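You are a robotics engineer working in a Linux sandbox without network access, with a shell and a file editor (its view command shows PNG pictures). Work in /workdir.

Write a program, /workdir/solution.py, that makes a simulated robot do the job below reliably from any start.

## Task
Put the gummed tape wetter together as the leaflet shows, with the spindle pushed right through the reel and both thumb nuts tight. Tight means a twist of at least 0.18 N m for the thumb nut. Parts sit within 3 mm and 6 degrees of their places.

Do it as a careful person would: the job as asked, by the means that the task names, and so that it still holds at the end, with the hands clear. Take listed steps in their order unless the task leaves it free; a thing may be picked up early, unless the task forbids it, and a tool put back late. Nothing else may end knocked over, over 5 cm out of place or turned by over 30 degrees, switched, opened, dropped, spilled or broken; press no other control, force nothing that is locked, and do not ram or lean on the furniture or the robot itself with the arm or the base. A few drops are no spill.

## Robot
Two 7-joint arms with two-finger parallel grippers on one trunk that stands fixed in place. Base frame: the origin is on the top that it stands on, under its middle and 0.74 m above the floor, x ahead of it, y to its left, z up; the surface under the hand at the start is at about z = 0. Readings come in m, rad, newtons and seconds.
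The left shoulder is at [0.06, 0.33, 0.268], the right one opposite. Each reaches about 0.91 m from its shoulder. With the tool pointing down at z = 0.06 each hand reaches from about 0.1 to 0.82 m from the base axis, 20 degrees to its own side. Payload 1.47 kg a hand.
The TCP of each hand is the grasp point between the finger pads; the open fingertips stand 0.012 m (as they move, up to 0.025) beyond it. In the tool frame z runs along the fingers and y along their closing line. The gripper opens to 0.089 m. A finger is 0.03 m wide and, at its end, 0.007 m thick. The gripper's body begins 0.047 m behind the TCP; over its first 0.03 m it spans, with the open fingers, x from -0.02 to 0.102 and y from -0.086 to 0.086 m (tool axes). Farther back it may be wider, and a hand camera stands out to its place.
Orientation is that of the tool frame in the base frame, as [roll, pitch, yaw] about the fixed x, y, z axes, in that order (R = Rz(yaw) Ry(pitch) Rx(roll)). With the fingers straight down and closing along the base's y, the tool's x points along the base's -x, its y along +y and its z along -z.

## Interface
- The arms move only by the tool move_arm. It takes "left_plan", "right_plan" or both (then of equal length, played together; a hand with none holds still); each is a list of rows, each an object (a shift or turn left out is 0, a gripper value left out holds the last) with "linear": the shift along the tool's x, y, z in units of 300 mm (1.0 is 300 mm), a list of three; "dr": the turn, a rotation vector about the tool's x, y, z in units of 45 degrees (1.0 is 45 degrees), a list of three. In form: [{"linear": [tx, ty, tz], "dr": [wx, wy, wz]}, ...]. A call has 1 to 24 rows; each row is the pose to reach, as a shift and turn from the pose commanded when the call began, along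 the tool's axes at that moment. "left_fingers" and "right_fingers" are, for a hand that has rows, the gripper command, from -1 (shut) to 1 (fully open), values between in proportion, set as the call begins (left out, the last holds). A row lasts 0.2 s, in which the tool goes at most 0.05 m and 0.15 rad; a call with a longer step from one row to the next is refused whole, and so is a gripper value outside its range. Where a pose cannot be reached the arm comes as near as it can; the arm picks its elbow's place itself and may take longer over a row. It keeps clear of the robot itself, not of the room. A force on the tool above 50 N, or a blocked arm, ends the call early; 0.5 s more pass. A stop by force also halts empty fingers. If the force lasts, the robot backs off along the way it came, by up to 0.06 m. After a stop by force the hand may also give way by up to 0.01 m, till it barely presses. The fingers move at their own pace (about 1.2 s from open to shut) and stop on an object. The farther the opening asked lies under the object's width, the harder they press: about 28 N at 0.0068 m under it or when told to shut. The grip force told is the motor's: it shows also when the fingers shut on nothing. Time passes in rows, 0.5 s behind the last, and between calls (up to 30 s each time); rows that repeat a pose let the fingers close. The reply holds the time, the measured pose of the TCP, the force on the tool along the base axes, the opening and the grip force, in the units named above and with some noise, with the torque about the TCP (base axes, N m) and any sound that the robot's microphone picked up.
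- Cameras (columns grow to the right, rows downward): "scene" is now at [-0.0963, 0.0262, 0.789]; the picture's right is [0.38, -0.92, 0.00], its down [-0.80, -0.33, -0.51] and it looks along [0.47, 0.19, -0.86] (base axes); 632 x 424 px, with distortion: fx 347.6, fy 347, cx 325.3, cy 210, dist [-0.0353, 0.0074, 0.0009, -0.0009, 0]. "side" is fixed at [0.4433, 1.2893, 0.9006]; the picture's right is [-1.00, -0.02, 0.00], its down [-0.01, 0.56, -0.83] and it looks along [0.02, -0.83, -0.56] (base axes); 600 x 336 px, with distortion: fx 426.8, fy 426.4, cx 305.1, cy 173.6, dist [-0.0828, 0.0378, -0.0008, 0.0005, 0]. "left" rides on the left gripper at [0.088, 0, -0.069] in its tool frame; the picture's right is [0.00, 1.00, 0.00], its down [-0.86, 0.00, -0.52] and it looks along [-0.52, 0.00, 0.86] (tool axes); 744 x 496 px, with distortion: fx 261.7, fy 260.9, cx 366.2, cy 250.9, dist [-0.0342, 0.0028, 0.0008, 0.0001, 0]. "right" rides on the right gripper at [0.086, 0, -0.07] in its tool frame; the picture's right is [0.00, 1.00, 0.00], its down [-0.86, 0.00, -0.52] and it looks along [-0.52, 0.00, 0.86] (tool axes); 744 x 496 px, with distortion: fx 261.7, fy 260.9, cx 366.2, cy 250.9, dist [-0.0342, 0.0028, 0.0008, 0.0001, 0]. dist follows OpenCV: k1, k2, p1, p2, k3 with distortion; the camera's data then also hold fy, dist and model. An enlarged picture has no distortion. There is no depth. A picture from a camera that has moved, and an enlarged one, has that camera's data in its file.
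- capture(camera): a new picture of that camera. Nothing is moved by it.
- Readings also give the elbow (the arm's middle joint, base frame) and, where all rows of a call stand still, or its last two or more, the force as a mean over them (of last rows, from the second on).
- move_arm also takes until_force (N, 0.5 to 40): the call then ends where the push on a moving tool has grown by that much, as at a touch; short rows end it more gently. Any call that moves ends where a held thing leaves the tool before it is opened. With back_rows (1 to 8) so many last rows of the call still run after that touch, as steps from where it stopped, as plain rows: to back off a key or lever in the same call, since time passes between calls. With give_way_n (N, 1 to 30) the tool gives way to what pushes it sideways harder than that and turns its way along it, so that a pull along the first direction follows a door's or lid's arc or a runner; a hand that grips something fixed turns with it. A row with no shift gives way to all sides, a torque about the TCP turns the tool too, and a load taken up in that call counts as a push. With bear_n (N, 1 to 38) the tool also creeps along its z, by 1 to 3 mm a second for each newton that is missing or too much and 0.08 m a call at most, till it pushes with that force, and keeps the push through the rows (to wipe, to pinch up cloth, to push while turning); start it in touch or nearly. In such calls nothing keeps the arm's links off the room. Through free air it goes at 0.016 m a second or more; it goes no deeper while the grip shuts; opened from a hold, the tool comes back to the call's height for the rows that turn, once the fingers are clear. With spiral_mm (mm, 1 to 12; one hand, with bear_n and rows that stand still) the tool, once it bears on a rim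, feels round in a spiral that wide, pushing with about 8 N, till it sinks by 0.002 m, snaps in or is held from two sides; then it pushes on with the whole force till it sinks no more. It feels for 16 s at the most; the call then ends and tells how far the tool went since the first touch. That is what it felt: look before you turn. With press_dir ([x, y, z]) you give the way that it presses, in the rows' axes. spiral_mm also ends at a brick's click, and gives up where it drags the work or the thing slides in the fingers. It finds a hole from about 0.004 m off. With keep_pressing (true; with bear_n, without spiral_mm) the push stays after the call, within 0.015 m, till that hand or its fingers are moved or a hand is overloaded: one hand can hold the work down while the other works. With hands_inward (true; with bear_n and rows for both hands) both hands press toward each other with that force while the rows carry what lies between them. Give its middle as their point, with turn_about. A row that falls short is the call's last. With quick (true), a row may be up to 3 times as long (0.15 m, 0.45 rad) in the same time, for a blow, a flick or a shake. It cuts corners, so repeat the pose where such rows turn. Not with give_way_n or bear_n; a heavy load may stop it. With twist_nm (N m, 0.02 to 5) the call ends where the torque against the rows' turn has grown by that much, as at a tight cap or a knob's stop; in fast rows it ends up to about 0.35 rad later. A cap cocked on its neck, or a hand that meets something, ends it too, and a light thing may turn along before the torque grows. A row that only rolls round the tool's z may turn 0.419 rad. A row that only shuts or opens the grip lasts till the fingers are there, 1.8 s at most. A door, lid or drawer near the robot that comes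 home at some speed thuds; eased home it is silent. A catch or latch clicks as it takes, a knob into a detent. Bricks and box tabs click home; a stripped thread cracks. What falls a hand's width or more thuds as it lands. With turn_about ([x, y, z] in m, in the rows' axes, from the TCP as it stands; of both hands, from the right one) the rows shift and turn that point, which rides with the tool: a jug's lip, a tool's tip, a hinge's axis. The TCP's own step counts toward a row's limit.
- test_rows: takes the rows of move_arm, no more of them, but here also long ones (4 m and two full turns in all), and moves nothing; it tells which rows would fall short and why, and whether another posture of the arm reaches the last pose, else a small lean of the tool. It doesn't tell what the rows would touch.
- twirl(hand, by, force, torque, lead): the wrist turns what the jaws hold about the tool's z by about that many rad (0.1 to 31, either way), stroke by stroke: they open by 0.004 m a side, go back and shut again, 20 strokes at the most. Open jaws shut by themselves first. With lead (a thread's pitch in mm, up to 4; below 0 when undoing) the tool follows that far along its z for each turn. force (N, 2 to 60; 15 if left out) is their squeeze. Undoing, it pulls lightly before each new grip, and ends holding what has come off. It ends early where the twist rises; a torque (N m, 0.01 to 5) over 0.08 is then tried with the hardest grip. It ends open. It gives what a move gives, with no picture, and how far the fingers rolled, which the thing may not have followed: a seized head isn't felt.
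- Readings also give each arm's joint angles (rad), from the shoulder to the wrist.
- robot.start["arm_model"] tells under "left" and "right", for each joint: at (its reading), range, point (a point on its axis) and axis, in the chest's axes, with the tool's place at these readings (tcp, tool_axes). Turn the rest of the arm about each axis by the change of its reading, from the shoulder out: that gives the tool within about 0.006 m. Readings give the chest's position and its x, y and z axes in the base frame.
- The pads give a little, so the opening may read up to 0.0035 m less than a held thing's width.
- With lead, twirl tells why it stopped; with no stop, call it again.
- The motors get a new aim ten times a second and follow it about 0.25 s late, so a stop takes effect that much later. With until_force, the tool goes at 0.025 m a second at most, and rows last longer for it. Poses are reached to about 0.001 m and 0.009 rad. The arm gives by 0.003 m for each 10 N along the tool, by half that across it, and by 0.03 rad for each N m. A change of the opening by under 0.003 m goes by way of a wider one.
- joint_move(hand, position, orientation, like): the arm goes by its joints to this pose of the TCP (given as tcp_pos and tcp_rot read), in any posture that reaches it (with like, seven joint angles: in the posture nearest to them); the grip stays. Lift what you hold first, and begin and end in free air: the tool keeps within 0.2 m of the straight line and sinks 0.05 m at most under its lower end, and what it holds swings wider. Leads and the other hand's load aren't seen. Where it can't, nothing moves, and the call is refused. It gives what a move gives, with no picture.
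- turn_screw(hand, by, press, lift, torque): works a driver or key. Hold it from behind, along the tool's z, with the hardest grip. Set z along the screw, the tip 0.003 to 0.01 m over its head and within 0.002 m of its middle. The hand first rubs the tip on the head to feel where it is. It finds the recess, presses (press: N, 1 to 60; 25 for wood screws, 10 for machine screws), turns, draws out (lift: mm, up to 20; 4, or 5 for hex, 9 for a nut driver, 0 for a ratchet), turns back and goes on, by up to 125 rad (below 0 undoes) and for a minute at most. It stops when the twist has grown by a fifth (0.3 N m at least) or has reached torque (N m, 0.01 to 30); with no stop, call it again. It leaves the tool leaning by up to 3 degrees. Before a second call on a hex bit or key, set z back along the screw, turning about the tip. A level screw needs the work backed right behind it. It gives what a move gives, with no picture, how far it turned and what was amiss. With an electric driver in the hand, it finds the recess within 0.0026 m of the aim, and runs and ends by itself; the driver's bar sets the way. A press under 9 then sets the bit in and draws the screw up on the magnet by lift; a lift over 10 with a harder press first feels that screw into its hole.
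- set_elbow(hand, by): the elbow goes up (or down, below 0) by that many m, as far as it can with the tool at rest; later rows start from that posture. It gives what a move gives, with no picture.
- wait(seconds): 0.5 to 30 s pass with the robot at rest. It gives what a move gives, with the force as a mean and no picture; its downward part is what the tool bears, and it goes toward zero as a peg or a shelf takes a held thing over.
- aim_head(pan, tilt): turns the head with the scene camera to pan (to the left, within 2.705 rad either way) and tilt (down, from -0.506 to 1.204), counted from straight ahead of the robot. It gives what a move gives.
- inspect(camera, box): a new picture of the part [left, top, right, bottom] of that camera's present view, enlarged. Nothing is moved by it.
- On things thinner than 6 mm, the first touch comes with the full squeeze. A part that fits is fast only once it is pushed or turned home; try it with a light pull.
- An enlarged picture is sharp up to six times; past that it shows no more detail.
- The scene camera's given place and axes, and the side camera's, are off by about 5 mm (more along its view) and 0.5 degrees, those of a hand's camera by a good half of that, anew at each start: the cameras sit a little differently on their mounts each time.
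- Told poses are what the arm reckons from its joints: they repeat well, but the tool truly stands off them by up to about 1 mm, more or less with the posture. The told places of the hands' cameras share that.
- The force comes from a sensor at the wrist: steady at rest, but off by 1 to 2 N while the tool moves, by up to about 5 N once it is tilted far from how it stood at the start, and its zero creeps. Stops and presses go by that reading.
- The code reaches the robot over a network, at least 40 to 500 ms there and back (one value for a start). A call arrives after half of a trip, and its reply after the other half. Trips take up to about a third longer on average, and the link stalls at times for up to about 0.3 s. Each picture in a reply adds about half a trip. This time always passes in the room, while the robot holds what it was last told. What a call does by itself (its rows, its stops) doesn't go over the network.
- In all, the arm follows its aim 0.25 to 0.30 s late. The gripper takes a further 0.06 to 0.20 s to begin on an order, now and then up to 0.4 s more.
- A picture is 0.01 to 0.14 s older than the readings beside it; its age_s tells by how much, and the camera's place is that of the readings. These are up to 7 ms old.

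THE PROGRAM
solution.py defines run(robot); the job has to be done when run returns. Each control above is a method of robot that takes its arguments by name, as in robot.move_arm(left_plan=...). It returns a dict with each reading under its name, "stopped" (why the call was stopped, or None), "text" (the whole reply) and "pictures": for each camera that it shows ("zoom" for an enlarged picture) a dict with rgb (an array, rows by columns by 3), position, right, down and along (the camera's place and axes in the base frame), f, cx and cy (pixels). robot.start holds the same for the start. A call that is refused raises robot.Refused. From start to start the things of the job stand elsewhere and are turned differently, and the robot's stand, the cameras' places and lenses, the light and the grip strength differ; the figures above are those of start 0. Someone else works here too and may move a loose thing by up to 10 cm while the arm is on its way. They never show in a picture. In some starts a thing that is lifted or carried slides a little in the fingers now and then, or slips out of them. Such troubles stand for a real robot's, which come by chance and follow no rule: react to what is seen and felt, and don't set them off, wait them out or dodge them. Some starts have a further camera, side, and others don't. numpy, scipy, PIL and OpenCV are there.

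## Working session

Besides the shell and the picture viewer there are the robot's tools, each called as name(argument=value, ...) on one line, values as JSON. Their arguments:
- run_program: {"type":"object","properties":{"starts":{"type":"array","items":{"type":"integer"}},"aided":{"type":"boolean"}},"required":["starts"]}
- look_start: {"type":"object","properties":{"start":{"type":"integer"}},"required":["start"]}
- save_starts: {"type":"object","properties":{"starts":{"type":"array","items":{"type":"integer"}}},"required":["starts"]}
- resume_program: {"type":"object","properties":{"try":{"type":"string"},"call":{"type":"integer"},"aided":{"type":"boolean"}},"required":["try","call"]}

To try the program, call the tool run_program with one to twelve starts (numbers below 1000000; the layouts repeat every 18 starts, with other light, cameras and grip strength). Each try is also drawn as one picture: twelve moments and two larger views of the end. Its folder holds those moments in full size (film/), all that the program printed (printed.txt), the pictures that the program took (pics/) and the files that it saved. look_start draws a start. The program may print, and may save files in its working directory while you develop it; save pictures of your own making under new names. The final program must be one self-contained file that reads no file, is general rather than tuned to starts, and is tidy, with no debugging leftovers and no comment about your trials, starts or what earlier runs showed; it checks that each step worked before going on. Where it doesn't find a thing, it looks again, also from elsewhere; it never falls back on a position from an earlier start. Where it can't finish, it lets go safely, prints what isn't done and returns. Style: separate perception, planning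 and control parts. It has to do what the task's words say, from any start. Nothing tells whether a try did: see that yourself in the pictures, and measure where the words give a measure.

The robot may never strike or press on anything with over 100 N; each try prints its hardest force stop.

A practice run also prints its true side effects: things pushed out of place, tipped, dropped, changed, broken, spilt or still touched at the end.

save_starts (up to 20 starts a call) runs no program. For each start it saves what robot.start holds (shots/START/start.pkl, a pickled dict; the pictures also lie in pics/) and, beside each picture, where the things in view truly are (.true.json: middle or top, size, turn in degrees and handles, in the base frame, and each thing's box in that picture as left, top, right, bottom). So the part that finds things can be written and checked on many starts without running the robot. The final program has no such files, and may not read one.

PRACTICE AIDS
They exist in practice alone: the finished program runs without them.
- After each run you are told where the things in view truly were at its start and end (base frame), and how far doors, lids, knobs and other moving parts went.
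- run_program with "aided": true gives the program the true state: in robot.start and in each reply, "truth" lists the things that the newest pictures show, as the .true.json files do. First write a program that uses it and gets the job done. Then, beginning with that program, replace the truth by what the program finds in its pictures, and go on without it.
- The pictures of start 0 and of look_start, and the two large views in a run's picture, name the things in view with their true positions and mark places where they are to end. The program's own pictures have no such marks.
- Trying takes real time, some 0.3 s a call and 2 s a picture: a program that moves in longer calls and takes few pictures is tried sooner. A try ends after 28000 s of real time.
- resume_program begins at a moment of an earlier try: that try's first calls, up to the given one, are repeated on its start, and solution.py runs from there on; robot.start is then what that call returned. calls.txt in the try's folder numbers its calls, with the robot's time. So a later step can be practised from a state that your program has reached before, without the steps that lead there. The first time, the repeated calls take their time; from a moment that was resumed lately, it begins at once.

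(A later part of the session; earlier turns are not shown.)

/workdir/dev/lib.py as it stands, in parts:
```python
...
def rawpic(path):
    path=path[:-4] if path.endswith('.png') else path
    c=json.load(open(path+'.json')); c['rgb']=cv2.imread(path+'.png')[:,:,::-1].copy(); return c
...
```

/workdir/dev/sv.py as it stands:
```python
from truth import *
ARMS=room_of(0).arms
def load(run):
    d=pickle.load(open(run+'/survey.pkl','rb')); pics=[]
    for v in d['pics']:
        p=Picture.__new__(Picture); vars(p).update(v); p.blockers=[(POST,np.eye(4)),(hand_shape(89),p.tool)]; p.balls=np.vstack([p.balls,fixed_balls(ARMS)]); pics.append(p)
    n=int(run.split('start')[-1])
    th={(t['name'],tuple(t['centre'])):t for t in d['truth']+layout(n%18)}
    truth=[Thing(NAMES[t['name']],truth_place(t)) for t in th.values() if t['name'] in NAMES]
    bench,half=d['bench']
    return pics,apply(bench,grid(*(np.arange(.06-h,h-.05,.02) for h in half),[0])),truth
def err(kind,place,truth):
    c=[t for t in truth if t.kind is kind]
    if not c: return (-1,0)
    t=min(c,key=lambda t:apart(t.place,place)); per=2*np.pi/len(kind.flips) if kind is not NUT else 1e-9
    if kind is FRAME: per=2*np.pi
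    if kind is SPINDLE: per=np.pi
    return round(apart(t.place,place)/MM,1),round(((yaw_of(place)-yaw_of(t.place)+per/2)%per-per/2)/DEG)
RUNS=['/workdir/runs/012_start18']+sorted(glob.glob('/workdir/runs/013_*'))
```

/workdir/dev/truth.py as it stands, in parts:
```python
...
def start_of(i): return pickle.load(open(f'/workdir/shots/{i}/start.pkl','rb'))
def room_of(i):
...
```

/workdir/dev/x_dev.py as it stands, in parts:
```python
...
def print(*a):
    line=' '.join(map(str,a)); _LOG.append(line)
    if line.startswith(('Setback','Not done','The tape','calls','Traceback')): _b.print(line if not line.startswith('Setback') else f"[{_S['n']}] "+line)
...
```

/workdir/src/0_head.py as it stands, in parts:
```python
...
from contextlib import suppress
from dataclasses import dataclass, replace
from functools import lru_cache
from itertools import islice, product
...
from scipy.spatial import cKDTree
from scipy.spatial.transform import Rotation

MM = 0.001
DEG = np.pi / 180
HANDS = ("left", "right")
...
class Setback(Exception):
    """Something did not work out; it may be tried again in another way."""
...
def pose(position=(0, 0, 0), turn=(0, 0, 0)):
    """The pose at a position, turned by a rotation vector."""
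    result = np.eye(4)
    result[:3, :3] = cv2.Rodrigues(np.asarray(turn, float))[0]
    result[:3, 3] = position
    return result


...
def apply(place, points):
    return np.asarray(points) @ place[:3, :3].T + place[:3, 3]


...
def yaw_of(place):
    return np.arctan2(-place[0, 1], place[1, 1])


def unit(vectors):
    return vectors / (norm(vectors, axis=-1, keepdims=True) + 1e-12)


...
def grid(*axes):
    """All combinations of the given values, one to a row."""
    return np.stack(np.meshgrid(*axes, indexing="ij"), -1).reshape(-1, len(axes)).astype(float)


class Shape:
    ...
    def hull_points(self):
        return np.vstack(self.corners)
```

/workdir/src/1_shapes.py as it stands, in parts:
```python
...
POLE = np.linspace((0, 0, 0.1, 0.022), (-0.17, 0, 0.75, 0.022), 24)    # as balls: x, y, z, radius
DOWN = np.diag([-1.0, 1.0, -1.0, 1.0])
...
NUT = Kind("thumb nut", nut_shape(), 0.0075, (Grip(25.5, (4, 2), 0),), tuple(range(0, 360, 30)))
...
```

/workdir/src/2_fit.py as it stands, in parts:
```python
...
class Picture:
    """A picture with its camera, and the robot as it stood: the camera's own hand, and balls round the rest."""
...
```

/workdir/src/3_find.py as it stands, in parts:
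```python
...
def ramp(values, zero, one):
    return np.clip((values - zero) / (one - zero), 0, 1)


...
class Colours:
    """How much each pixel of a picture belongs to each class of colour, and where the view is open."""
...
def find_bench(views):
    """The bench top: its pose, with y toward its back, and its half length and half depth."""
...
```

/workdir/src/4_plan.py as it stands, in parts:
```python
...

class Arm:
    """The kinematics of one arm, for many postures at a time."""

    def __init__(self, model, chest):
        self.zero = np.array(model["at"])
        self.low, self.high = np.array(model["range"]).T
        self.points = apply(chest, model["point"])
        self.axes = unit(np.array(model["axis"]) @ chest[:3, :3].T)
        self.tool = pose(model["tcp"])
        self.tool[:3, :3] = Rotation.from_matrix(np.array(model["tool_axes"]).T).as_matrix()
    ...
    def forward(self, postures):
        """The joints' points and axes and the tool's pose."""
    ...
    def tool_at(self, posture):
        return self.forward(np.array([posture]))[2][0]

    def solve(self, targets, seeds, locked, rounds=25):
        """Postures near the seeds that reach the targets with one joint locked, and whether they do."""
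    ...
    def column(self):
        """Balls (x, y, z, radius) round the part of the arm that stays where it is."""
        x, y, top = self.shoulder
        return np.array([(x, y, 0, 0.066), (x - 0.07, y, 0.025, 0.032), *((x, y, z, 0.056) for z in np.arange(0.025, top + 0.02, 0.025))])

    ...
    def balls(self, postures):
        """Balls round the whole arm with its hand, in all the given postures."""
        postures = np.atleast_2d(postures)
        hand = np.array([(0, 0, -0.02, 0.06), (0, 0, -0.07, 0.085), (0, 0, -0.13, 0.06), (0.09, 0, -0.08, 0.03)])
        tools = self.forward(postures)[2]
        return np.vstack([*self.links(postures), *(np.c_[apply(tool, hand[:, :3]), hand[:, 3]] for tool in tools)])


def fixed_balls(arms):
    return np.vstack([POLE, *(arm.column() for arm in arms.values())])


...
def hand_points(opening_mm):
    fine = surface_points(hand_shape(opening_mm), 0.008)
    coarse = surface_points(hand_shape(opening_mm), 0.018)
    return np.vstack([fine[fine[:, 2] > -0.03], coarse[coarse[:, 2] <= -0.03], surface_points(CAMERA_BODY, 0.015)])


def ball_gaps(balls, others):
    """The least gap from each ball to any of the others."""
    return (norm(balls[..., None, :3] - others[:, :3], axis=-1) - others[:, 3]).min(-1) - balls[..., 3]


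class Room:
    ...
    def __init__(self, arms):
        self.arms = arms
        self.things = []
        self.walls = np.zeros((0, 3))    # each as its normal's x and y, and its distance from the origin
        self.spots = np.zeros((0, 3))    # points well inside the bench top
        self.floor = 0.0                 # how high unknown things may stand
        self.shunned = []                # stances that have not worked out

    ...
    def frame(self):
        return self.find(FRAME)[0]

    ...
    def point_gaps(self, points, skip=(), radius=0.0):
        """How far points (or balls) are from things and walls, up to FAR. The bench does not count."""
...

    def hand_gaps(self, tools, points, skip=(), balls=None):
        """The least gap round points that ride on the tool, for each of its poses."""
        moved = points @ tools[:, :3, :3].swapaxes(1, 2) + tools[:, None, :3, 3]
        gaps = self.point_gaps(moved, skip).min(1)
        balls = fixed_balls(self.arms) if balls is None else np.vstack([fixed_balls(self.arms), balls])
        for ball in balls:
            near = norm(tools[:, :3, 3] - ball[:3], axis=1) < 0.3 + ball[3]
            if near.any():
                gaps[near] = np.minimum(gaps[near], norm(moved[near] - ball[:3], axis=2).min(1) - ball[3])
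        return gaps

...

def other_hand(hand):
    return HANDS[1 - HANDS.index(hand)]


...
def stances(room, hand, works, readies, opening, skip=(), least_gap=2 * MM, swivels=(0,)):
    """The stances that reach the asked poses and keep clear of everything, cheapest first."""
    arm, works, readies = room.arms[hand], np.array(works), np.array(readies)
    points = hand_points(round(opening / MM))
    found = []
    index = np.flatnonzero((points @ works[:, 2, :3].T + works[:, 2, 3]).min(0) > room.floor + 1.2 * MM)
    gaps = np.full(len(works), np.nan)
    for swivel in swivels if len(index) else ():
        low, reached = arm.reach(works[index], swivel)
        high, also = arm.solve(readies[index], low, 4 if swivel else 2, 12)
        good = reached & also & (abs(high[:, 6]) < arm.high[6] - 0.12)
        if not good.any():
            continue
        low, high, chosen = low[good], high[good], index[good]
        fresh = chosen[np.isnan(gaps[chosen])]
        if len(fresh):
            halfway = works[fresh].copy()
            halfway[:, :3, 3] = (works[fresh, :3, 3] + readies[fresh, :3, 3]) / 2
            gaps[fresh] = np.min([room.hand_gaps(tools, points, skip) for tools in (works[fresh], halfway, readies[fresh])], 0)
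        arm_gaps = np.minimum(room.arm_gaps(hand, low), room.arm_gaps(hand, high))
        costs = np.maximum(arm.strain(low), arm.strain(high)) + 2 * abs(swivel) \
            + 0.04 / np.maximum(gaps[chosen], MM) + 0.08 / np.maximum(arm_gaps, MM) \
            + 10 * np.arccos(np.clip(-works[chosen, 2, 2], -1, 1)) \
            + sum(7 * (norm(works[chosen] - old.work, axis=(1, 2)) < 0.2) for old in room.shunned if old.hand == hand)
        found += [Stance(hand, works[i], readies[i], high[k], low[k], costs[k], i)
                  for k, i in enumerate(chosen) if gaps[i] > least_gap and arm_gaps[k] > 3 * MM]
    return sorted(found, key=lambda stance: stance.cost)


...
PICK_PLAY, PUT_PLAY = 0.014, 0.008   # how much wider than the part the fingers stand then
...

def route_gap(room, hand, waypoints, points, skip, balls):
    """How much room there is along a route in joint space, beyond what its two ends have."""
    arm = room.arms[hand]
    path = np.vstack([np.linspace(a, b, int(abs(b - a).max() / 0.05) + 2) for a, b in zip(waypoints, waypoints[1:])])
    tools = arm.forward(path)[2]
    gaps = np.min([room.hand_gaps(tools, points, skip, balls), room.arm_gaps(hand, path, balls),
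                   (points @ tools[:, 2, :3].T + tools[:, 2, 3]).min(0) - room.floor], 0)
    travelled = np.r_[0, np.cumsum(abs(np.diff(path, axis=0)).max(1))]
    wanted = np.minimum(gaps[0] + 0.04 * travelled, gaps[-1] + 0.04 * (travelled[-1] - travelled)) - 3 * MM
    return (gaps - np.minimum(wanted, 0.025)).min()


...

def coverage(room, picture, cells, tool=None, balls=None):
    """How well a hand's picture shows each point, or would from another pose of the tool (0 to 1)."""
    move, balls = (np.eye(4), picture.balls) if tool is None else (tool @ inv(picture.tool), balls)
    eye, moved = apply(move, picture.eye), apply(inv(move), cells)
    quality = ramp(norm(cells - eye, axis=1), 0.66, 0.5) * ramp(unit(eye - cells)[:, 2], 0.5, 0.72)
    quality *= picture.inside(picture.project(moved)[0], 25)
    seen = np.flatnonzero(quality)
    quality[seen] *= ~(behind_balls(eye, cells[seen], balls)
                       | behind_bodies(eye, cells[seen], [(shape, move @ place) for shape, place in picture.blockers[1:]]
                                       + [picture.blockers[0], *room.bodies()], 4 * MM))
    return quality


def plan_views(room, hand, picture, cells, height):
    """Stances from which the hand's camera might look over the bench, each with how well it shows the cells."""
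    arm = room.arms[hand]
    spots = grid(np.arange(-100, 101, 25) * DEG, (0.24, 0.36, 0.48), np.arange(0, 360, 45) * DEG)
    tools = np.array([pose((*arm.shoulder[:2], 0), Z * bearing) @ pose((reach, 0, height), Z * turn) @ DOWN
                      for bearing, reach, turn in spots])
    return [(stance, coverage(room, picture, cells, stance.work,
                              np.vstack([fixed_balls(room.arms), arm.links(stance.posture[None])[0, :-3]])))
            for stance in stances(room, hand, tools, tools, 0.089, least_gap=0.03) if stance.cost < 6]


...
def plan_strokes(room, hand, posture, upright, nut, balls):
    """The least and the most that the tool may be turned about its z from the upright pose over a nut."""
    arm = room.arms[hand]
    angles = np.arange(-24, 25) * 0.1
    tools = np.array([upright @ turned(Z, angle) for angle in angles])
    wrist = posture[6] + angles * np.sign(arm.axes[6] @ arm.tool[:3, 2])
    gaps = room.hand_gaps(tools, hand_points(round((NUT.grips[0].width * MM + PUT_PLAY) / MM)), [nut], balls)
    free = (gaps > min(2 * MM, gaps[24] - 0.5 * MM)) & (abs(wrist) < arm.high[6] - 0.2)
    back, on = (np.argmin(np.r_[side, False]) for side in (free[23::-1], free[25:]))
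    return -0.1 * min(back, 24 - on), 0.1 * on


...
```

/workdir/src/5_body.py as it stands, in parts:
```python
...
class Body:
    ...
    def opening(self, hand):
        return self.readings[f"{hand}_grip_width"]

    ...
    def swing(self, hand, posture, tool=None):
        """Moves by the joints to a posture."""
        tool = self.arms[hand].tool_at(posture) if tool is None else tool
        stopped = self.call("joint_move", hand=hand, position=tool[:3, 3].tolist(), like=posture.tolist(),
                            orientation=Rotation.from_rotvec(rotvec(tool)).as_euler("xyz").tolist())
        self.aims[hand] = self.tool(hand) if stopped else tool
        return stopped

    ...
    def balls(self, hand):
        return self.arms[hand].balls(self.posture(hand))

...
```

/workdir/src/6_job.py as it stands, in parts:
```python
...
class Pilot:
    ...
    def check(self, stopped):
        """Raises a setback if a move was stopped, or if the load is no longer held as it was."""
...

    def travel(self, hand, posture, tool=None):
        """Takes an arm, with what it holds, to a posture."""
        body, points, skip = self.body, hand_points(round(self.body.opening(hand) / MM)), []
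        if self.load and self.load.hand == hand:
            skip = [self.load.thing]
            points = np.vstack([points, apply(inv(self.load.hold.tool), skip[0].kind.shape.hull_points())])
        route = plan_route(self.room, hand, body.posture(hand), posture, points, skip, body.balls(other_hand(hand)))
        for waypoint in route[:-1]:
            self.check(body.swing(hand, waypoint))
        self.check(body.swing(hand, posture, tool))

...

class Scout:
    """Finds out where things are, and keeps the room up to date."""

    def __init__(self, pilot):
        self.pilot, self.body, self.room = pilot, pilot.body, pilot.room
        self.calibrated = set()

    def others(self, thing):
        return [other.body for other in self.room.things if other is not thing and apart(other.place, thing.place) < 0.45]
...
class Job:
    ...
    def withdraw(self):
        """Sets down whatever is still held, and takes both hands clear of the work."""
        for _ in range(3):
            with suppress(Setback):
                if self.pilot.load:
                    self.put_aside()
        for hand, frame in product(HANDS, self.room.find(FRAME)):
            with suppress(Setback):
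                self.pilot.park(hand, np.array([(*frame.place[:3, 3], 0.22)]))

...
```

```bash
cd /workdir; f(){ grep -n -B$2 -A$3 "$4" runs/016_start$1/log.txt | cut -c1-230; }; echo 40; f 40 8 14 "is not where"; echo 41; f 41 6 12 "is not where" | grep -v joint_move; echo 43; f 43 8 16 "slipped"; grep -h "short" runs/016_start*/log.txt | awk '{printf "%s ", $2} END {print ""}'; grep -h "twists\|strokes" runs/016_start*/log.txt
```

```text
40
232-  [230] t=444.2 joint_move right n=0 p=[0.3821, -0.1201, 0.1902] w=0.026 F=[0.2, 0.6, -0.4] 
233-  [231] t=447.4 joint_move right n=0 p=[0.608, -0.631, 0.1879] w=0.026 F=[0.4, 0.9, -1.6] 
234-  [232] t=448.5 joint_move right n=0 p=[0.6138, -0.6342, 0.1097] w=0.026 F=[0.2, 1.7, -1.7] 
235-  [233] t=449.6 move_arm right n=1 p=[0.6138, -0.634, 0.1094] w=0.0219 F=[0.6, 1.9, -1.1] 
236-  [234] fit64 guide roller sup 0.41 len 0.194 at [ 0.602 -0.547  0.009] d [-3.1 -8.8 -0.1] [ 0.1  0.  -0.1]
237-  [234] fit65 guide roller sup 0.31 len 0.065 at [ 0.601 -0.543  0.005] d [-3.1 -5.  -3.8] [ 0.4 -0.  -1.2]
238-  [235] t=450.8 move_arm right n=1 p=[0.6138, -0.634, 0.1094] w=0.0219 F=[0.5, 1.4, -1.2] 
239-  [236] t=451.9 move_arm right n=5 p=[0.6139, -0.6416, 0.1227] w=0.0219 F=[0.5, 1.5, -1.7] ['right hand out of reach, approached as far as the arm can: row 2 (row 2: the arm is stretched; short by 0.01 m and 0.0 rad)']
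240:Setback: the guide roller is not where it was.
241-  [239] t=456.3 joint_move right n=0 p=[0.4952, -0.5324, 0.22] w=0.0219 F=[1.1, 0.2, -0.5] 
242-  [241] t=461.0 joint_move right n=0 p=[0.5402, -0.3296, 0.2198] w=0.0219 F=[0.3, 0.5, -0.4] 
243-  [243] t=464.0 joint_move right n=0 p=[0.3684, -0.6973, 0.2201] w=0.0219 F=[0.3, 0.4, -0.4] 
244-  [245] t=466.2 joint_move right n=0 p=[0.3863, -0.482, 0.2199] w=0.0219 F=[0.1, 0.1, -0.3] 
245-  stock from 6 pics, 154 cells: gone [] new [('guide roller', 566, -445, 30, 96)] missing []
246-== guide roller right 13.8 
247-  [247] t=479.6 joint_move right n=0 p=[0.567, -0.4445, 0.1388] w=0.0219 F=[0.1, 0.4, -0.3] 
248-  [248] t=480.9 move_arm right n=1 p=[0.567, -0.4444, 0.1391] w=0.032 F=[0.3, 0.4, -0.3] 
249-  [249] fit66 guide roller sup 0.93 len 0.320 at [ 0.566 -0.445  0.03 ] d [-0.2  0.4  0.3] [-0.2 -0.  -0.4]
250-  [250] t=482.6 move_arm right n=3 p=[0.5656, -0.4445, 0.0844] w=0.032 F=[-0.1, 0.5, -0.5] 
251-  [251] fit67 guide roller sup 0.91 len 0.294 at [ 0.566 -0.445  0.031] d [-0.1 -0.3  0.3] [-0.1 -0.  -0. ]
252-  [252] t=485.3 move_arm right n=9 p=[0.5664, -0.4447, 0.0503] w=0.032 F=[0.5, 0.4, 0.0] 
253-  [253] t=486.8 move_arm right n=1 p=[0.5664, -0.4446, 0.0502] w=0.018 F=[0.3, 0.5, -0.3] 
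254-  [254] t=488.9 move_arm right n=7 p=[0.5659, -0.444, 0.1418] w=0.018 F=[0.3, 0.2, -1.6] 
41
424-  [386] fit104 thumb nut sup 0.93 len 0.143 at [ 0.427 -0.305  0.007] d [-0.   0.4 -0.1] [-0.  0.  0.]
425-  [387] t=669.3 move_arm right n=3 p=[0.4278, -0.3051, 0.0636] w=0.0396 F=[0.1, -0.1, -0.4] 
426-  [388] fit105 thumb nut sup 0.16 len 0.143 at [ 0.428 -0.303  0.007] d [0.1 2.1 0. ] [0. 0. 0.]
427-  [388] fit106 thumb nut sup 0.14 len 0.143 at [ 0.423 -0.305  0.006] d [-4.7 -0.  -1.2] [0.5 0.5 0. ]
428-  [389] t=670.4 move_arm right n=1 p=[0.4277, -0.3051, 0.0635] w=0.0396 F=[0.1, -0.3, -0.3] 
429-  [390] t=672.0 move_arm right n=5 p=[0.4272, -0.3048, 0.1231] w=0.0396 F=[0.3, -0.3, -0.5] 
430:Setback: the thumb nut is not where it was.
433-  stock from 4 pics, 169 cells: gone [] new [('thumb nut', 473, -279, 7, 0)] missing []
434-== thumb nut right 17.7 
436-  [398] t=684.6 move_arm right n=1 p=[0.4727, -0.279, 0.118] w=0.0396 F=[0.2, -0.1, -0.4] 
437-  [399] fit107 thumb nut sup 0.91 len 0.143 at [ 0.473 -0.279  0.007] d [0.1 0.  0.1] [0. 0. 0.]
438-  [400] t=686.3 move_arm right n=3 p=[0.4725, -0.2792, 0.0626] w=0.0396 F=[0.2, -0.1, -0.4] 
439-  [401] t=687.1 move_arm right n=1 p=[0.4731, -0.2786, 0.0628] w=0.0396 F=[0.2, -0.2, -0.5] 
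440-  [402] fit108 thumb nut sup 0.94 len 0.143 at [ 0.473 -0.279  0.007] d [-0.2  0.   0.3] [0. 0. 0.]
441-  [403] t=689.7 move_arm right n=9 p=[0.473, -0.2789, 0.0277] w=0.0396 F=[0.1, -0.1, -0.4] 
442-  [404] t=691.2 move_arm right n=1 p=[0.4731, -0.2789, 0.0279] w=0.0252 F=[0.1, -0.1, -0.3] 
43
41-  [64] t=156.6 move_arm left n=1 p=[0.5804, 0.5594, 0.2163] w=0.0299 F=[0.2, -0.7, 0.1] 
42-  [65] fit3 reel sup 0.88 len 0.282 at [0.581 0.558 0.068] d [-0.5 -0.2 -0.2] [ 0.2 -0.  -0. ]
43-  [66] t=158.6 move_arm left n=3 p=[0.5808, 0.5583, 0.1608] w=0.0299 F=[-0.2, -0.5, 0.2] 
44-  [67] fit4 reel sup 0.94 len 0.267 at [0.581 0.558 0.069] d [ 0.1 -0.1  0.3] [-0.1  0.   0.3]
45-  [68] t=161.7 move_arm left n=9 p=[0.581, 0.5585, 0.1262] w=0.0299 F=[0.2, -0.5, 0.5] 
46-  [69] t=163.4 move_arm left n=1 p=[0.581, 0.5585, 0.1262] w=0.0161 F=[0.2, -0.3, 0.9] 
47-  [70] t=165.4 move_arm left n=6 p=[0.5806, 0.5588, 0.2183] w=0.0 F=[0.2, -0.8, 0.0] 
48-  [71] t=168.2 wait right n=0 p=[0.3206, -0.1114, 0.4205] w=0.0888 F=[-0.2, 0.1, 0.0] 
49:Setback: the reel has slipped out of the fingers.
50-  [74] t=171.6 joint_move left n=0 p=[0.5802, 0.5584, 0.2172] w=0.0 F=[0.5, -0.5, -0.2] ['stopped (left hand): the held thing left the tool; the commanded pose is now the measured one']
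51-  [75] t=175.4 joint_move left n=0 p=[0.3859, 0.4828, 0.2201] w=0.0 F=[0.2, -0.5, 0.2] 
52-  [77] t=178.1 joint_move left n=0 p=[0.5403, 0.3298, 0.2202] w=0.0 F=[-0.1, -0.6, 0.2] 
53-  [79] t=181.5 joint_move left n=0 p=[0.3684, 0.6981, 0.2203] w=0.0 F=[0.0, -0.9, 0.2] 
54-  stock from 5 pics, 170 cells: gone [] new [('reel', 579, 558, 69, -110)] missing []
55-== reel left 7.8 
56-  [81] t=188.9 joint_move left n=0 p=[0.5788, 0.5587, 0.2171] w=0.0 F=[0.3, -0.7, 0.2] 
57-  [82] t=190.5 move_arm left n=1 p=[0.5787, 0.5586, 0.2168] w=0.0299 F=[0.1, -0.8, 0.4] 
58-  [83] fit5 reel sup 0.93 len 0.282 at [0.579 0.558 0.068] d [-0.1 -0.1 -0.1] [ 0.  -0.   0.1]
59-  [84] t=192.5 move_arm left n=3 p=[0.5791, 0.5594, 0.1617] w=0.0299 F=[0.3, -0.7, 0.3] 
60-  [85] t=193.7 move_arm left n=1 p=[0.5784, 0.5577, 0.1614] w=0.0299 F=[0.0, -0.3, 0.5] 
61-  [86] t=194.7 move_arm left n=1 p=[0.5784, 0.5578, 0.1614] w=0.0299 F=[0.0, -0.5, 0.5] 
62-  [87] fit6 reel sup 0.94 len 0.267 at [0.579 0.558 0.069] d [-0.1 -0.   0.2] [-0.2  0.   0.2]
63-  [88] t=197.8 move_arm left n=9 p=[0.5786, 0.5587, 0.1267] w=0.0299 F=[0.2, -0.7, 0.5] 
64-  [89] t=199.5 move_arm left n=1 p=[0.5786, 0.5587, 0.1269] w=0.0161 F=[0.3, -0.6, 0.5] 
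65-  [90] t=201.8 move_arm left n=7 p=[0.5781, 0.5588, 0.219] w=0.0161 F=[0.3, -0.2, -1.4] 
-0.8 1.5 1.1 1.3 0.9 1.4 1.5 13.9 -0.8 5.3 5.5 2.3 1.8 6.1 0.5 1.3 0.3 1.7 1.3 0.3 0.9 -0.0 1.2 0.9 1.5 0.4 -0.9 5.0 5.5 1.3 1.0 0.0 1.3 2.0 0.1 0.8 1.0 1.6 t=451.9 1.4 -0.4 5.7 5.7 0.4 0.3 0.9 1.6 0.7 1.4 1.8 -0.6 5.1 5.5 2.6 0.8 0.6 0.5 0.7 1.4 1.3 -1.2 4.9 5.7 -0.3 0.0 77.3 77.9 0.5 3.0 0.8 0.6 1.5 0.4 -0.5 5.2 6.3 
   strokes -1.1 1.3
   twists [0.   0.22 0.28]
   strokes -1.0 1.4000000000000001
   twists [0.   0.12 0.2  0.19 0.36]
   strokes -0.0 2.4000000000000004
   twists [0.   0.12 0.13 0.18 0.3 ]
   strokes -1.1 1.3
   twists [0.  0.3]
   strokes -0.0 2.4000000000000004
   twists [0.   0.05 0.14 0.21 0.27 0.3 ]
   strokes -0.0 2.4000000000000004
   twists [0.   0.13 0.12 0.24 0.25 0.38]
   strokes -0.0 2.4000000000000004
   twists [0.   0.19 0.34]
   strokes -1.5 0.9
   twists [0.   0.2  0.1  0.29]
   strokes -1.5 0.9
   twists [0.   0.23 0.28]
   strokes -0.0 2.4000000000000004
   twists [0.   0.15 0.04 0.21 0.23 0.29]
   strokes -0.8 1.6
   twists [0.   0.01 0.02 0.05 0.04 0.05 0.01 0.01 0.07 0.06 0.11 0.09]
   twists [ 0.    0.03  0.07 -0.    0.02  0.05  0.03  0.06  0.04  0.08  0.1   0.11]
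   twists [0.   0.03 0.02 0.08 0.03 0.05 0.02 0.03 0.05 0.1  0.03 0.1 ]
   twists [ 0.    0.01  0.03  0.05  0.03  0.03 -0.    0.02  0.06  0.03  0.03  0.1 ]
   twists [0.   0.17 0.29]
   strokes -0.0 2.4000000000000004
   twists [0.   0.03 0.05 0.08 0.1  0.09 0.14 0.05 0.1  0.08 0.08 0.1 ]
   twists [0.   0.06 0.09 0.12 0.11 0.08 0.09 0.08 0.07 0.08 0.06 0.07]
   twists [0.   0.03 0.03 0.03 0.02 0.03 0.02 0.04 0.02 0.04 0.08 0.04]
   twists [0.   0.09 0.09 0.08 0.08 0.09 0.11 0.08 0.09 0.11 0.09 0.09]
   twists [0.   0.05 0.14 0.06 0.06 0.08 0.09 0.09 0.09 0.08 0.1  0.09]
   twists [0.   0.03 0.05 0.04 0.04 0.04 0.1  0.08 0.1  0.08 0.1  0.09]
   twists [0.   0.03 0.02 0.03 0.03 0.03 0.06 0.07 0.1  0.07 0.09 0.09]
   twists [0.   0.05 0.04 0.04 0.04 0.05 0.09 0.04 0.08 0.07 0.07 0.04]
   twists [ 0.    0.04  0.04  0.05  0.04  0.11  0.04  0.04  0.06  0.07  0.08 -0.04]
   twists [0.   0.02 0.01 0.02 0.03 0.11 0.04 0.13 0.11 0.11 0.06 0.07]
   twists [ 0.    0.02  0.01  0.02  0.02 -0.    0.05  0.05  0.04  0.08  0.06 -0.  ]
   twists [ 0.    0.03  0.05 -0.01  0.03  0.05  0.08  0.06  0.07  0.09  0.1   0.13]
   twists [0.   0.16 0.2  0.28]
```

```bash
cd /workdir; cat dev/lib.py dev/truth.py dev/t14.py dev/t6.py; ls shots; python - <<'E'
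import pickle
s=pickle.load(open('/workdir/shots/0/start.pkl','rb'))
print(s.keys()); print(s['arm_model']['left']['range'])
E
```

```text
"""dev: load the sources as one module namespace, plus drawing helpers"""
import glob,json,os,sys,pickle,time
_here=os.path.dirname(os.path.abspath(__file__))
exec(compile(''.join(open(f).read() for f in sorted(glob.glob(_here+'/../src/*.py'))),'all_src','exec'))
def rawpic(path):
    path=path[:-4] if path.endswith('.png') else path
    c=json.load(open(path+'.json')); c['rgb']=cv2.imread(path+'.png')[:,:,::-1].copy(); return c
def draw(pic,items,others=(),gamma=.75):
    im=(255*(pic.rgb[:,:,::-1]/255.)**gamma).astype(np.uint8).copy()
    for (shape,place),col in zip(items,[(0,255,0),(255,0,255),(0,255,255),(255,255,0)]*9):
        P,_=visible_edges(shape,place,pic,others,max(.7e-3,4*norm(place[:3,3]-pic.eye)/pic.focal[0]))
        for u in pic.project(apply(place,P))[0]: cv2.circle(im,(int(u[0]*16),int(u[1]*16)),14,col,-1,cv2.LINE_AA,4)
    return im
def sheet(ims,path,cols=3,w=620):
    h=int(w*2/3); ims=[cv2.resize(i,(w,h),interpolation=cv2.INTER_AREA) for i in ims]
    cols=min(cols,len(ims))
    while len(ims)%cols: ims.append(ims[0]*0)
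    cv2.imwrite(path,np.vstack([np.hstack(ims[i:i+cols]) for i in range(0,len(ims),cols)]))
from lib import *
np.set_printoptions(precision=3,suppress=True,linewidth=170)
NAMES={'tape wetter frame':FRAME,'leaflet':LEAFLET,'gummed tape reel':REEL,'reel spindle':SPINDLE,'water trough':TROUGH,'wetting roller':WETTING,'pressure roller':PRESSURE,'guide roller':GUIDE,'tear bar':BAR,'thumb nut':NUT,'reel holder':HOLDER,'roller rack':RACK,'taped trimmings bundle':BUNDLE}
def layout(i):
    th={}
    for f in sorted(glob.glob(f'/workdir/shots/{i}/pics/*.true.json')):
        for t in json.load(open(f))['things']: th[(t['name'],tuple(t['centre']))]=t
    return list(th.values())
def truth_place(t):
    k=NAMES.get(t['name']); c=list(t['centre'])
    if k is None or not k.grips: c[2]=0
    p=pose(c,Z*t['yaw']*DEG)
    if k is SPINDLE and c[2]>0.014: p=p@turned(X,t['tilt']*DEG)
    return p
def start_of(i): return pickle.load(open(f'/workdir/shots/{i}/start.pkl','rb'))
def room_of(i):
    s=start_of(i); room=Room({h:Arm(s['arm_model'][h],pose(s['chest position'])) for h in HANDS})
    for t in layout(i):
        if t['name'] in NAMES: room.things.append(Thing(NAMES[t['name']],truth_place(t)))
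    L=room.find(LEAFLET)[0].place; room.walls=np.array([[*L[:2,1],L[:2,1]@L[:2,3]+.12]])
    if not room.find(HOLDER): room.things.append(Thing(HOLDER,room.find(REEL)[0].place@pose((.025,0,-.068))))
    g=grid(np.arange(0,.8,.02),np.arange(-.6,.6,.02),[0]); l=apply(inv(L),g)
    room.spots=g[(l[:,1]<0)&(l[:,1]>-.5)&(abs(l[:,0])<.45)]
    return room
from truth import *
import sv
for i,kind in ((6,TROUGH),(9,PRESSURE),(14,WETTING)):
    room=room_of(i); F=room.find(FRAME)[0].place
    for step in STEPS:
        th=[t for t in room.find(step.kind) if t.step is None][0]
        if step.kind is kind: break
        th.step=step; th.place=step.seat(F)
    t0=time.time(); out=[]
    for hold,hand in product(holds_of(th,kind.grips,(*LEANS,-45,45)),HANDS):
        w=th.place@kind.alike()@hold.tool; pts=hand_points(round((hold.width+PICK_PLAY)/MM))
        ok=(pts@w[:,2,:3].T+w[:,2,3]).min(0)>.0012
        g=room.hand_gaps(w[ok],pts,[th]).max() if ok.any() else -1
        p=plan_picks(room,hand,th,hold)
        out.append((round(p[0].cost,1) if p else 99,round(g/MM),hand,round(hold.width/MM),round(hold.cost,1),round(hold.tool[1,3]/MM)))
    print(i,sorted(out,key=lambda o:(o[0],-o[1]))[:8],time.time()-t0)
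from truth import *
ims=[]
for run in sorted(glob.glob('/workdir/runs/01[12]_*')) if len(sys.argv)<2 else sys.argv[1:]:
    i=int(run.split('start')[-1])%18
    room=room_of(i); s=start_of(i); arms=room.arms
    q={h:np.array(s[h+'_joint angles']) for h in HANDS}
    pics=[Picture(rawpic(f),'scene',np.vstack([fixed_balls(arms)]+[arms[h].balls(q[h]) for h in HANDS])) for f in sorted(glob.glob(run+'/pics/*scene.png'))[1:5]]
    pics+=[Picture(rawpic(run+f'/pics/000_{h}'),h,np.vstack([fixed_balls(arms),arms[other_hand(h)].balls(q[other_hand(h)]),arms[h].links(q[h][None])[0,:-3]]),arms[h].tool_at(q[h]),.0888) for h in HANDS]
    t=time.time(); views=[Colours(p) for p in pics]; B,half=find_bench(views); L=room.find(LEAFLET)[0].place
    print(run[-8:],B[:2,3],round(yaw_of(B)/DEG),half*2,'leaflet',round(yaw_of(L)/DEG),apply(inv(B),L[:3,3])[:2]-half,'right base',apply(inv(B),[.06,-.33,0])[:2]-half,round(time.time()-t,1))
    ax=np.arange(-.9,1.3,.007); g=grid(ax[::-1],ax[::-1]-.2,[0])
    sh,w=np.array([v.at(g,BENCH,v.open) for v in views]).swapaxes(0,1)
    im=(255*np.dstack([(sh*w).max(0),(sh*w).sum(0)/(w.sum(0)+.01),w.max(0)*.4]).reshape(len(ax),-1,3)).astype(np.uint8).copy()
    c=apply(B,np.c_[np.array([(1,1),(1,-1),(-1,-1),(-1,1)])*half,np.zeros(4)])
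    cv2.polylines(im,[np.c_[(1.1-c[:,1])/.007,(1.3-c[:,0])/.007].astype(np.int32)],True,(0,255,0)); ims.append(im)
while len(ims)%6: ims.append(ims[0]*0)
cv2.imwrite('../tmp/m.png',np.vstack([np.hstack(ims[i:i+6]) for i in range(0,len(ims),6)]))
0
1
10
11
12
13
14
15
16
17
2
3
4
5
6
7
8
9
dict_keys(['stopped', 'text', 'time', 'left_tcp_pos', 'left_tcp_rot', 'left_ft_force', 'left_ft_torque', 'left_grip_width', 'left_gripper_force', 'left_joint angles', 'left_elbow', 'right_tcp_pos', 'right_tcp_rot', 'right_ft_force', 'right_ft_torque', 'right_grip_width', 'right_gripper_force', 'right_joint angles', 'right_elbow', 'chest position', 'chest axes', 'head pan, tilt', 'pictures', 'arm_model'])
[[-3.05433, 3.05433], [-2.02458, 2.05949], [-3.05433, 3.05433], [-0.05236, 3.15905], [-3.05433, 3.05433], [-1.65806, 3.10669], [-3.05433, 3.05433]]
```

```bash
cd /workdir; python - <<'E'
p='src/4_plan.py'; s=open(p).read()
a=s.index("def route_gap("); b=s.index("def coverage(")
new='''def joint_span(a, b):
    """Roughly how far the arm's outer parts go between two postures."""
    return norm((a - b) * (0.55, 0.5, 0.35, 0.4, 0.25, 0.25, 0.12), axis=-1)


class Course:
    """The room that an arm has, with what it holds, on its way between two postures."""

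    def __init__(self, room, hand, ends, points, skip, balls):
        self.room, self.hand, self.arm = room, hand, room.arms[hand]
        self.points, self.skip, self.balls = points, skip, balls
        self.ends, self.end_gaps = ends, self.gaps(ends)

    def gaps(self, postures):
        """For each posture the gaps round the hand, round the links, to the other arm and over the bench."""
        tools = self.arm.forward(postures)[2]
        to_other = np.minimum(rider_gaps(tools, self.points, self.balls),
                              ball_gaps(self.arm.links(postures)[:, 2:], self.balls).min(1))
        return np.c_[self.room.hand_gaps(tools, self.points, self.skip), self.room.arm_gaps(self.hand, postures),
                     to_other, lowest(tools, self.points) - self.room.floor]

    def advance(self, start, end, margin):
        """How far a straight move keeps the margin; near the two ends it may be as close as it is there."""
        path = np.linspace(start, end, int(joint_span(start, end) / 0.02) + 2)
        for first in range(1, len(path), 16):
            chunk = path[first:first + 16]
            wanted = (self.end_gaps + 3 * margin * joint_span(chunk[:, None], self.ends)[..., None]).min(1) - 2 * MM
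            tight = (self.gaps(chunk) < np.minimum(wanted, margin)).any(1)
            if tight.any():
                return path[max(0, first + tight.argmax() - 2)]
        return end

    def passable(self, route, margin):
        return all(self.advance(start, end, margin) is end for start, end in zip(route, route[1:]))

    def arches(self):
        """Routes that go straight, and then ever higher and closer to the shoulder."""
        arm, (start, goal) = self.arm, self.ends
        yield [start, goal]
        for height, inward in ((0.14, 0), (0.19, 0), (0.24, 0), (0.14, 0.5), (0.3, 0), (0.22, 1), (0.3, 0.5), (0.37, 1)):
            tools = arm.forward(self.ends)[2]
            tools[:, 2, 3] = np.maximum(tools[:, 2, 3], height)
            outward = tools[:, :2, 3] - arm.shoulder[:2]
            tools[:, :2, 3] += inward * (0.27 * unit(outward) - outward)
            vias = arm.solve(tools, self.ends, 2)[0]
            vias[:, 6] = np.clip(vias[:, 6], arm.low[6] + 0.1, arm.high[6] - 0.1)
            yield [start, *vias[abs(vias - self.ends).max(1) > 0.03], goal]

    def explore(self, margin):
        """A route through postures drawn at random, found by growing a tree of clear moves from either end."""
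        trees = [[end] for end in self.ends[:, None].tolist()]
        trees = [[[end]] for end in self.ends]

        def grow(tree, target):
            route = min(tree, key=lambda route: joint_span(route[-1], target))
            reached = self.advance(route[-1], target, margin)
            if reached is target or joint_span(route[-1], reached) > 0.03:
                tree.append([*route, reached])
            return reached is target

        for turn, target in enumerate(RANDOM.choice(self.arm.roaming, 240)):
            grow(trees[turn % 2], target)
            if grow(trees[1 - turn % 2], trees[turn % 2][-1][-1]):
                return self.shortened(trees[0][-1] + trees[1][-1][-2::-1], margin)
        return None

    def shortened(self, route, margin):
        for _ in range(2):
            route = [stop for a, b in zip(route, route[1:]) for stop in (a, (a + b) / 2)] + route[-1:]
            kept, index = route[:1], 0
            while index < len(route) - 1:
                index = next((far for far in range(len(route) - 1, index + 1, -1)
                              if self.passable([route[index], route[far]], margin)), index + 1)
                kept.append(route[index])
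            route = kept
        return route


def plain_moves(arm, start, end):
    """Divides a move till the tool keeps so near to a straight line that joint_move goes it without a detour."""
    spots = arm.forward(np.linspace(start, end, 9))[2][:, :3, 3]
    bulge = norm(spots - np.linspace(spots[0], spots[-1], 9), axis=1).max()
    if bulge < 0.14 and spots[:, 2].min() > spots[[0, -1], 2].min() - 0.03:
        return [end]
    return plain_moves(arm, start, (start + end) / 2) + plain_moves(arm, (start + end) / 2, end)


def plan_route(course, thorough):
    """Waypoints in joint space along a course, as low and direct as is clear, or None."""
    if course.end_gaps[1, :3].min() < -4 * MM:
        return None
    arches = list(course.arches())
    route = next((route for margin in (0.025, 0.013) for route in arches if course.passable(route, margin)), None)
    if route is None and thorough:
        route = course.explore(0.015)
    return route and [stop for start, end in zip(route, route[1:]) for stop in plain_moves(course.arm, start, end)]


def plan_parking(room, hand, posture, busy, passed):
    """Postures that are better out of the way than the present one, best first.

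    The busy balls are where work is to be done, the passed ones lie on the way there.
    """
    arm = room.arms[hand]
    tools = arm.forward(arm.roaming)[2]
    postures = np.vstack([posture, arm.roaming[tools[:, 2, 3] > max(0.25, room.floor + 0.05)]])
    balls = arm.balls(postures)
    costs = joint_span(postures, posture) + sum(weight * (ramp(ball_gaps(balls, avoid), 0.06, -0.06) ** 2).sum(1)
                                                for weight, avoid in ((40, busy), (6, passed)))
    chosen = np.flatnonzero(costs < costs[0] - 0.3)
    chosen = chosen[np.argsort(costs[chosen])][:60]
    if not len(chosen):
        return []
    gaps = np.minimum(room.hand_gaps(arm.forward(postures[chosen])[2], hand_points(89)), room.arm_gaps(hand, postures[chosen]))
    return list(postures[chosen[gaps > 0.025]])


'''
new=new.replace("        trees = [[end] for end in self.ends[:, None].tolist()]\n","")
s=s[:a]+new+s[b:]

s=s.replace('''        """Balls round the whole arm with its hand, in all the given postures."""
        postures = np.atleast_2d(postures)
        hand = np.array([(0, 0, -0.02, 0.06), (0, 0, -0.07, 0.085), (0, 0, -0.13, 0.06), (0.09, 0, -0.08, 0.03)])
        tools = self.forward(postures)[2]
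        return np.vstack([*self.links(postures), *(np.c_[apply(tool, hand[:, :3]), hand[:, 3]] for tool in tools)])
''','''        """Balls round the whole arm with its hand."""
        hand = np.array([(0, 0, -0.02, 0.06), (0, 0, -0.07, 0.085), (0, 0, -0.13, 0.06), (0.09, 0, -0.08, 0.03)])
        hands = np.tile(hand, (len(postures), 1, 1))
        hands[..., :3] = riding(self.forward(postures)[2], hand[:, :3])
        return np.hstack([self.links(postures), hands])

    def downward(self, spots):
        """Poses of the tool pointing down, from bearing and reach about the shoulder, height and turn."""
        return np.array([pose((*self.shoulder[:2], 0), Z * bearing) @ pose((reach, 0, height), Z * turn) @ DOWN
                         for bearing, reach, height, turn in spots])

    @cached_property
    def roaming(self):
        """Postures spread over the arm's range, with the tool pointing down."""
        spots = RANDOM.uniform((-1.8, 0.17, 0.14, -np.pi), (2.2, 0.55, 0.5, np.pi), (3000, 4))
        tools = self.downward(spots * (np.sign(self.shoulder[1]), 1, 1, 1))
        found = [self.reach(part, swivel) for part, swivel in zip(np.split(tools, 5), (0, 0, 0, -0.8, 0.8))]
        return np.vstack([postures[reached] for postures, reached in found])
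''')
s=s.replace('''    return (norm(balls[..., None, :3] - others[:, :3], axis=-1) - others[:, 3]).min(-1) - balls[..., 3]
''','''    gaps = cdist(balls[..., :3].reshape(-1, 3), others[:, :3]) - others[:, 3]
    return gaps.min(1).reshape(balls.shape[:-1]) - balls[..., 3]


def riding(tools, points):
    """Where points that ride on the tool are, for each of its poses."""
    return points @ tools[:, :3, :3].swapaxes(1, 2) + tools[:, None, :3, 3]


def lowest(tools, points):
    return (points @ tools[:, 2, :3].T + tools[:, 2, 3]).min(0)


def rider_gaps(tools, points, balls):
    """The least gap between some balls and points that ride on the tool, for each of its poses."""
    middle = (points.min(0) + points.max(0)) / 2
    gaps = cdist(riding(tools, middle[None])[:, 0], balls[:, :3]) - balls[:, 3] - norm(points - middle, axis=1).max()
    for tool, row in zip(tools, gaps):
        near = row < 0.06
        if near.any():
            row[near] = cdist(balls[near, :3], apply(tool, points)).min(1) - balls[near, 3]
    return gaps.min(1)
''')
a=s.index("    def hand_gaps("); b=s.index("def other_hand(")
s=s[:a]+'''    def hand_gaps(self, tools, points, skip=()):
        """The least gap round points that ride on the tool, for each of its poses."""
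        return np.minimum(self.point_gaps(riding(tools, points), skip).min(1), rider_gaps(tools, points, self.fixed))

    def arm_gaps(self, hand, postures):
        """The least gap round the links. Of the other arm only the column counts."""
        links = self.arms[hand].links(postures)[:, 2:]
        others = np.vstack([POLE, self.arms[other_hand(hand)].column()])
        gaps = np.minimum(self.point_gaps(links[..., :3], radius=links[..., 3]), ball_gaps(links, others))
        return np.minimum(gaps.min(1), ball_gaps(links[:, -5:], self.arms[hand].column()).min(1) + 0.01)


'''+s[b:]
s=s.replace('''        self.arms = arms
        self.things = []
''','''        self.arms, self.fixed = arms, fixed_balls(arms)
        self.things = []
''')
s=s.replace("index = np.flatnonzero((points @ works[:, 2, :3].T + works[:, 2, 3]).min(0) > room.floor + 1.2 * MM)","index = np.flatnonzero(lowest(works, points) > room.floor + 1.2 * MM)")
s=s.replace('''    spots = grid(np.arange(-100, 101, 25) * DEG, (0.24, 0.36, 0.48), np.arange(0, 360, 45) * DEG)
    tools = np.array([pose((*arm.shoulder[:2], 0), Z * bearing) @ pose((reach, 0, height), Z * turn) @ DOWN
                      for bearing, reach, turn in spots])
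''','''    tools = arm.downward(grid(np.arange(-100, 101, 25) * DEG, (0.24, 0.36, 0.48), [height], np.arange(0, 360, 45) * DEG))
''')
s=s.replace("np.vstack([fixed_balls(room.arms), arm.links(stance.posture[None])[0, :-3]])","np.vstack([room.fixed, arm.links(stance.posture[None])[0, :-3]])")
s=s.replace("    gaps = room.hand_gaps(tools, hand_points(round((NUT.grips[0].width * MM + PUT_PLAY) / MM)), [nut], balls)\n",
"    points = hand_points(round((NUT.grips[0].width * MM + PUT_PLAY) / MM))\n    gaps = np.minimum(room.hand_gaps(tools, points, [nut]), rider_gaps(tools, points, balls))\n")
s=s.replace('''class Arm:
''','''RANDOM = np.random.default_rng(0)


class Arm:
''',1)
open(p,'w').write(s)

p='src/0_head.py'; s=open(p).read()
s=s.replace("from dataclasses import dataclass, replace\nfrom functools import lru_cache","from dataclasses import dataclass\nfrom functools import cached_property, lru_cache")
s=s.replace("from scipy.spatial.transform","from scipy.spatial.distance import cdist\nfrom scipy.spatial.transform")
open(p,'w').write(s)

p='src/5_body.py'; s=open(p).read()
s=s.replace("return self.arms[hand].balls(self.posture(hand))","return self.arms[hand].balls(self.posture(hand)[None])[0]")
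open(p,'w').write(s)

p='src/6_job.py'; s=open(p).read()
a=s.index("    def travel("); b=s.index("class Scout:")
s=s[:a]+'''    def route(self, hand, posture, thorough):
        body, points, skip = self.body, hand_points(round(self.body.opening(hand) / MM)), []
        if self.load and self.load.hand == hand:
            skip = [self.load.thing]
            points = np.vstack([points, apply(inv(self.load.hold.tool), skip[0].kind.shape.hull_points())])
        ends = np.array([body.posture(hand), posture])
        return plan_route(Course(self.room, hand, ends, points, skip, body.balls(other_hand(hand))), thorough)

    def follow(self, hand, route, tool=None):
        for waypoint in route[:-1]:
            self.check(self.body.swing(hand, waypoint))
        self.check(self.body.swing(hand, route[-1], tool))

    def park(self, hand, busy, passed):
        """Moves an arm away from some balls, if it is near them."""
        postures = plan_parking(self.room, hand, self.body.posture(hand), busy, passed)
        for thorough, posture in [*product([False], postures[:8]), *product([True], postures[:9:4])]:
            if route := self.route(hand, posture, thorough):
                return self.follow(hand, route)

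    def make_way(self, hand, stances):
        """Parks the other arm if it is near the way of this one through the stances."""
        postures = np.array([self.body.posture(hand), *(p for s in stances for p in (s.posture, s.work_posture))])
        path = np.vstack([np.linspace(a, b, int(joint_span(a, b) / 0.15) + 2) for a, b in zip(postures, postures[1:])])
        arm = self.body.arms[hand]
        self.park(other_hand(hand), np.vstack(arm.balls(postures[1:])), np.vstack(arm.balls(path)))

    def stand(self, stance):
        self.stance = stance
        self.make_way(stance.hand, [stance])
        route = self.route(stance.hand, stance.posture, True)
        if not route:
            raise Setback(f"there is no clear route for the {stance.hand} arm")
        self.follow(stance.hand, route, stance.ready)


'''+s[b:]
s=s.replace("self.pilot.park(hand, np.array([(*frame.place[:3, 3], 0.22)]))","self.pilot.park(hand, *np.array([[(*frame.place[:3, 3], radius)] for radius in (0.1, 0.2)]))")
open(p,'w').write(s)
E
cat > dev/benches.py <<'E'
from truth import *
out={}
for run in sorted(glob.glob('/workdir/runs/01[1-6]_*')):
    i=int(run.split('start')[-1])%18
    fs=sorted(glob.glob(run+'/pics/*scene.png'))[1:5]
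    if i in out or len(fs)<4: continue
    room=room_of(i); s=start_of(i); arms=room.arms
    q={h:np.array(s[h+'_joint angles']) for h in HANDS}
    pics=[Picture(rawpic(f),'scene',np.vstack([fixed_balls(arms)]+[arms[h].balls(q[h][None])[0] for h in HANDS])) for f in fs]
    pics+=[Picture(rawpic(run+f'/pics/000_{h}'),h,np.vstack([fixed_balls(arms),arms[other_hand(h)].balls(q[other_hand(h)][None])[0],arms[h].links(q[h][None])[0,:-3]]),arms[h].tool_at(q[h]),.0888) for h in HANDS]
    out[i]=find_bench([Colours(p) for p in pics]); print(i,run[-12:],out[i][0][:2,3],round(yaw_of(out[i][0])/DEG),out[i][1]*2)
pickle.dump(out,open('/workdir/dev/benches.pkl','wb'))
print(len(hand_points(30)),len(hand_points(89)))
E
cd dev; python benches.py
```

```text
0 s/011_start0 [0.413 0.198] -135 [1.4   0.841]
13 /011_start13 [0.403 0.188] -135 [1.386 0.827]
15 /011_start15 [0.381 0.221] -135 [1.418 0.849]
3 s/011_start3 [ 0.342 -0.194] -46 [1.402 0.838]
5 s/011_start5 [ 0.414 -0.209] -47 [1.393 0.857]
6 s/011_start6 [ 0.345 -0.2  ] -46 [1.392 0.834]
7 s/011_start7 [0.378 0.227] -135 [1.407 0.847]
8 s/011_start8 [ 0.42 -0.19] -45 [1.4   0.847]
1 /013_start19 [0.345 0.195] -135 [1.414 0.849]
2 /013_start20 [0.373 0.223] -135 [1.393 0.834]
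4 /013_start22 [ 0.345 -0.186] -46 [1.399 0.84 ]
9 /013_start27 [0.38 0.16] -135 [1.414 0.849]
10 /013_start28 [0.371 0.224] -135 [1.393 0.831]
11 /013_start29 [ 0.413 -0.192] -45 [1.379 0.834]
12 /013_start30 [0.375 0.225] -135 [1.386 0.849]
17 /014_start35 [ 0.355 -0.028] -89 [1.413 0.826]
720 630
```

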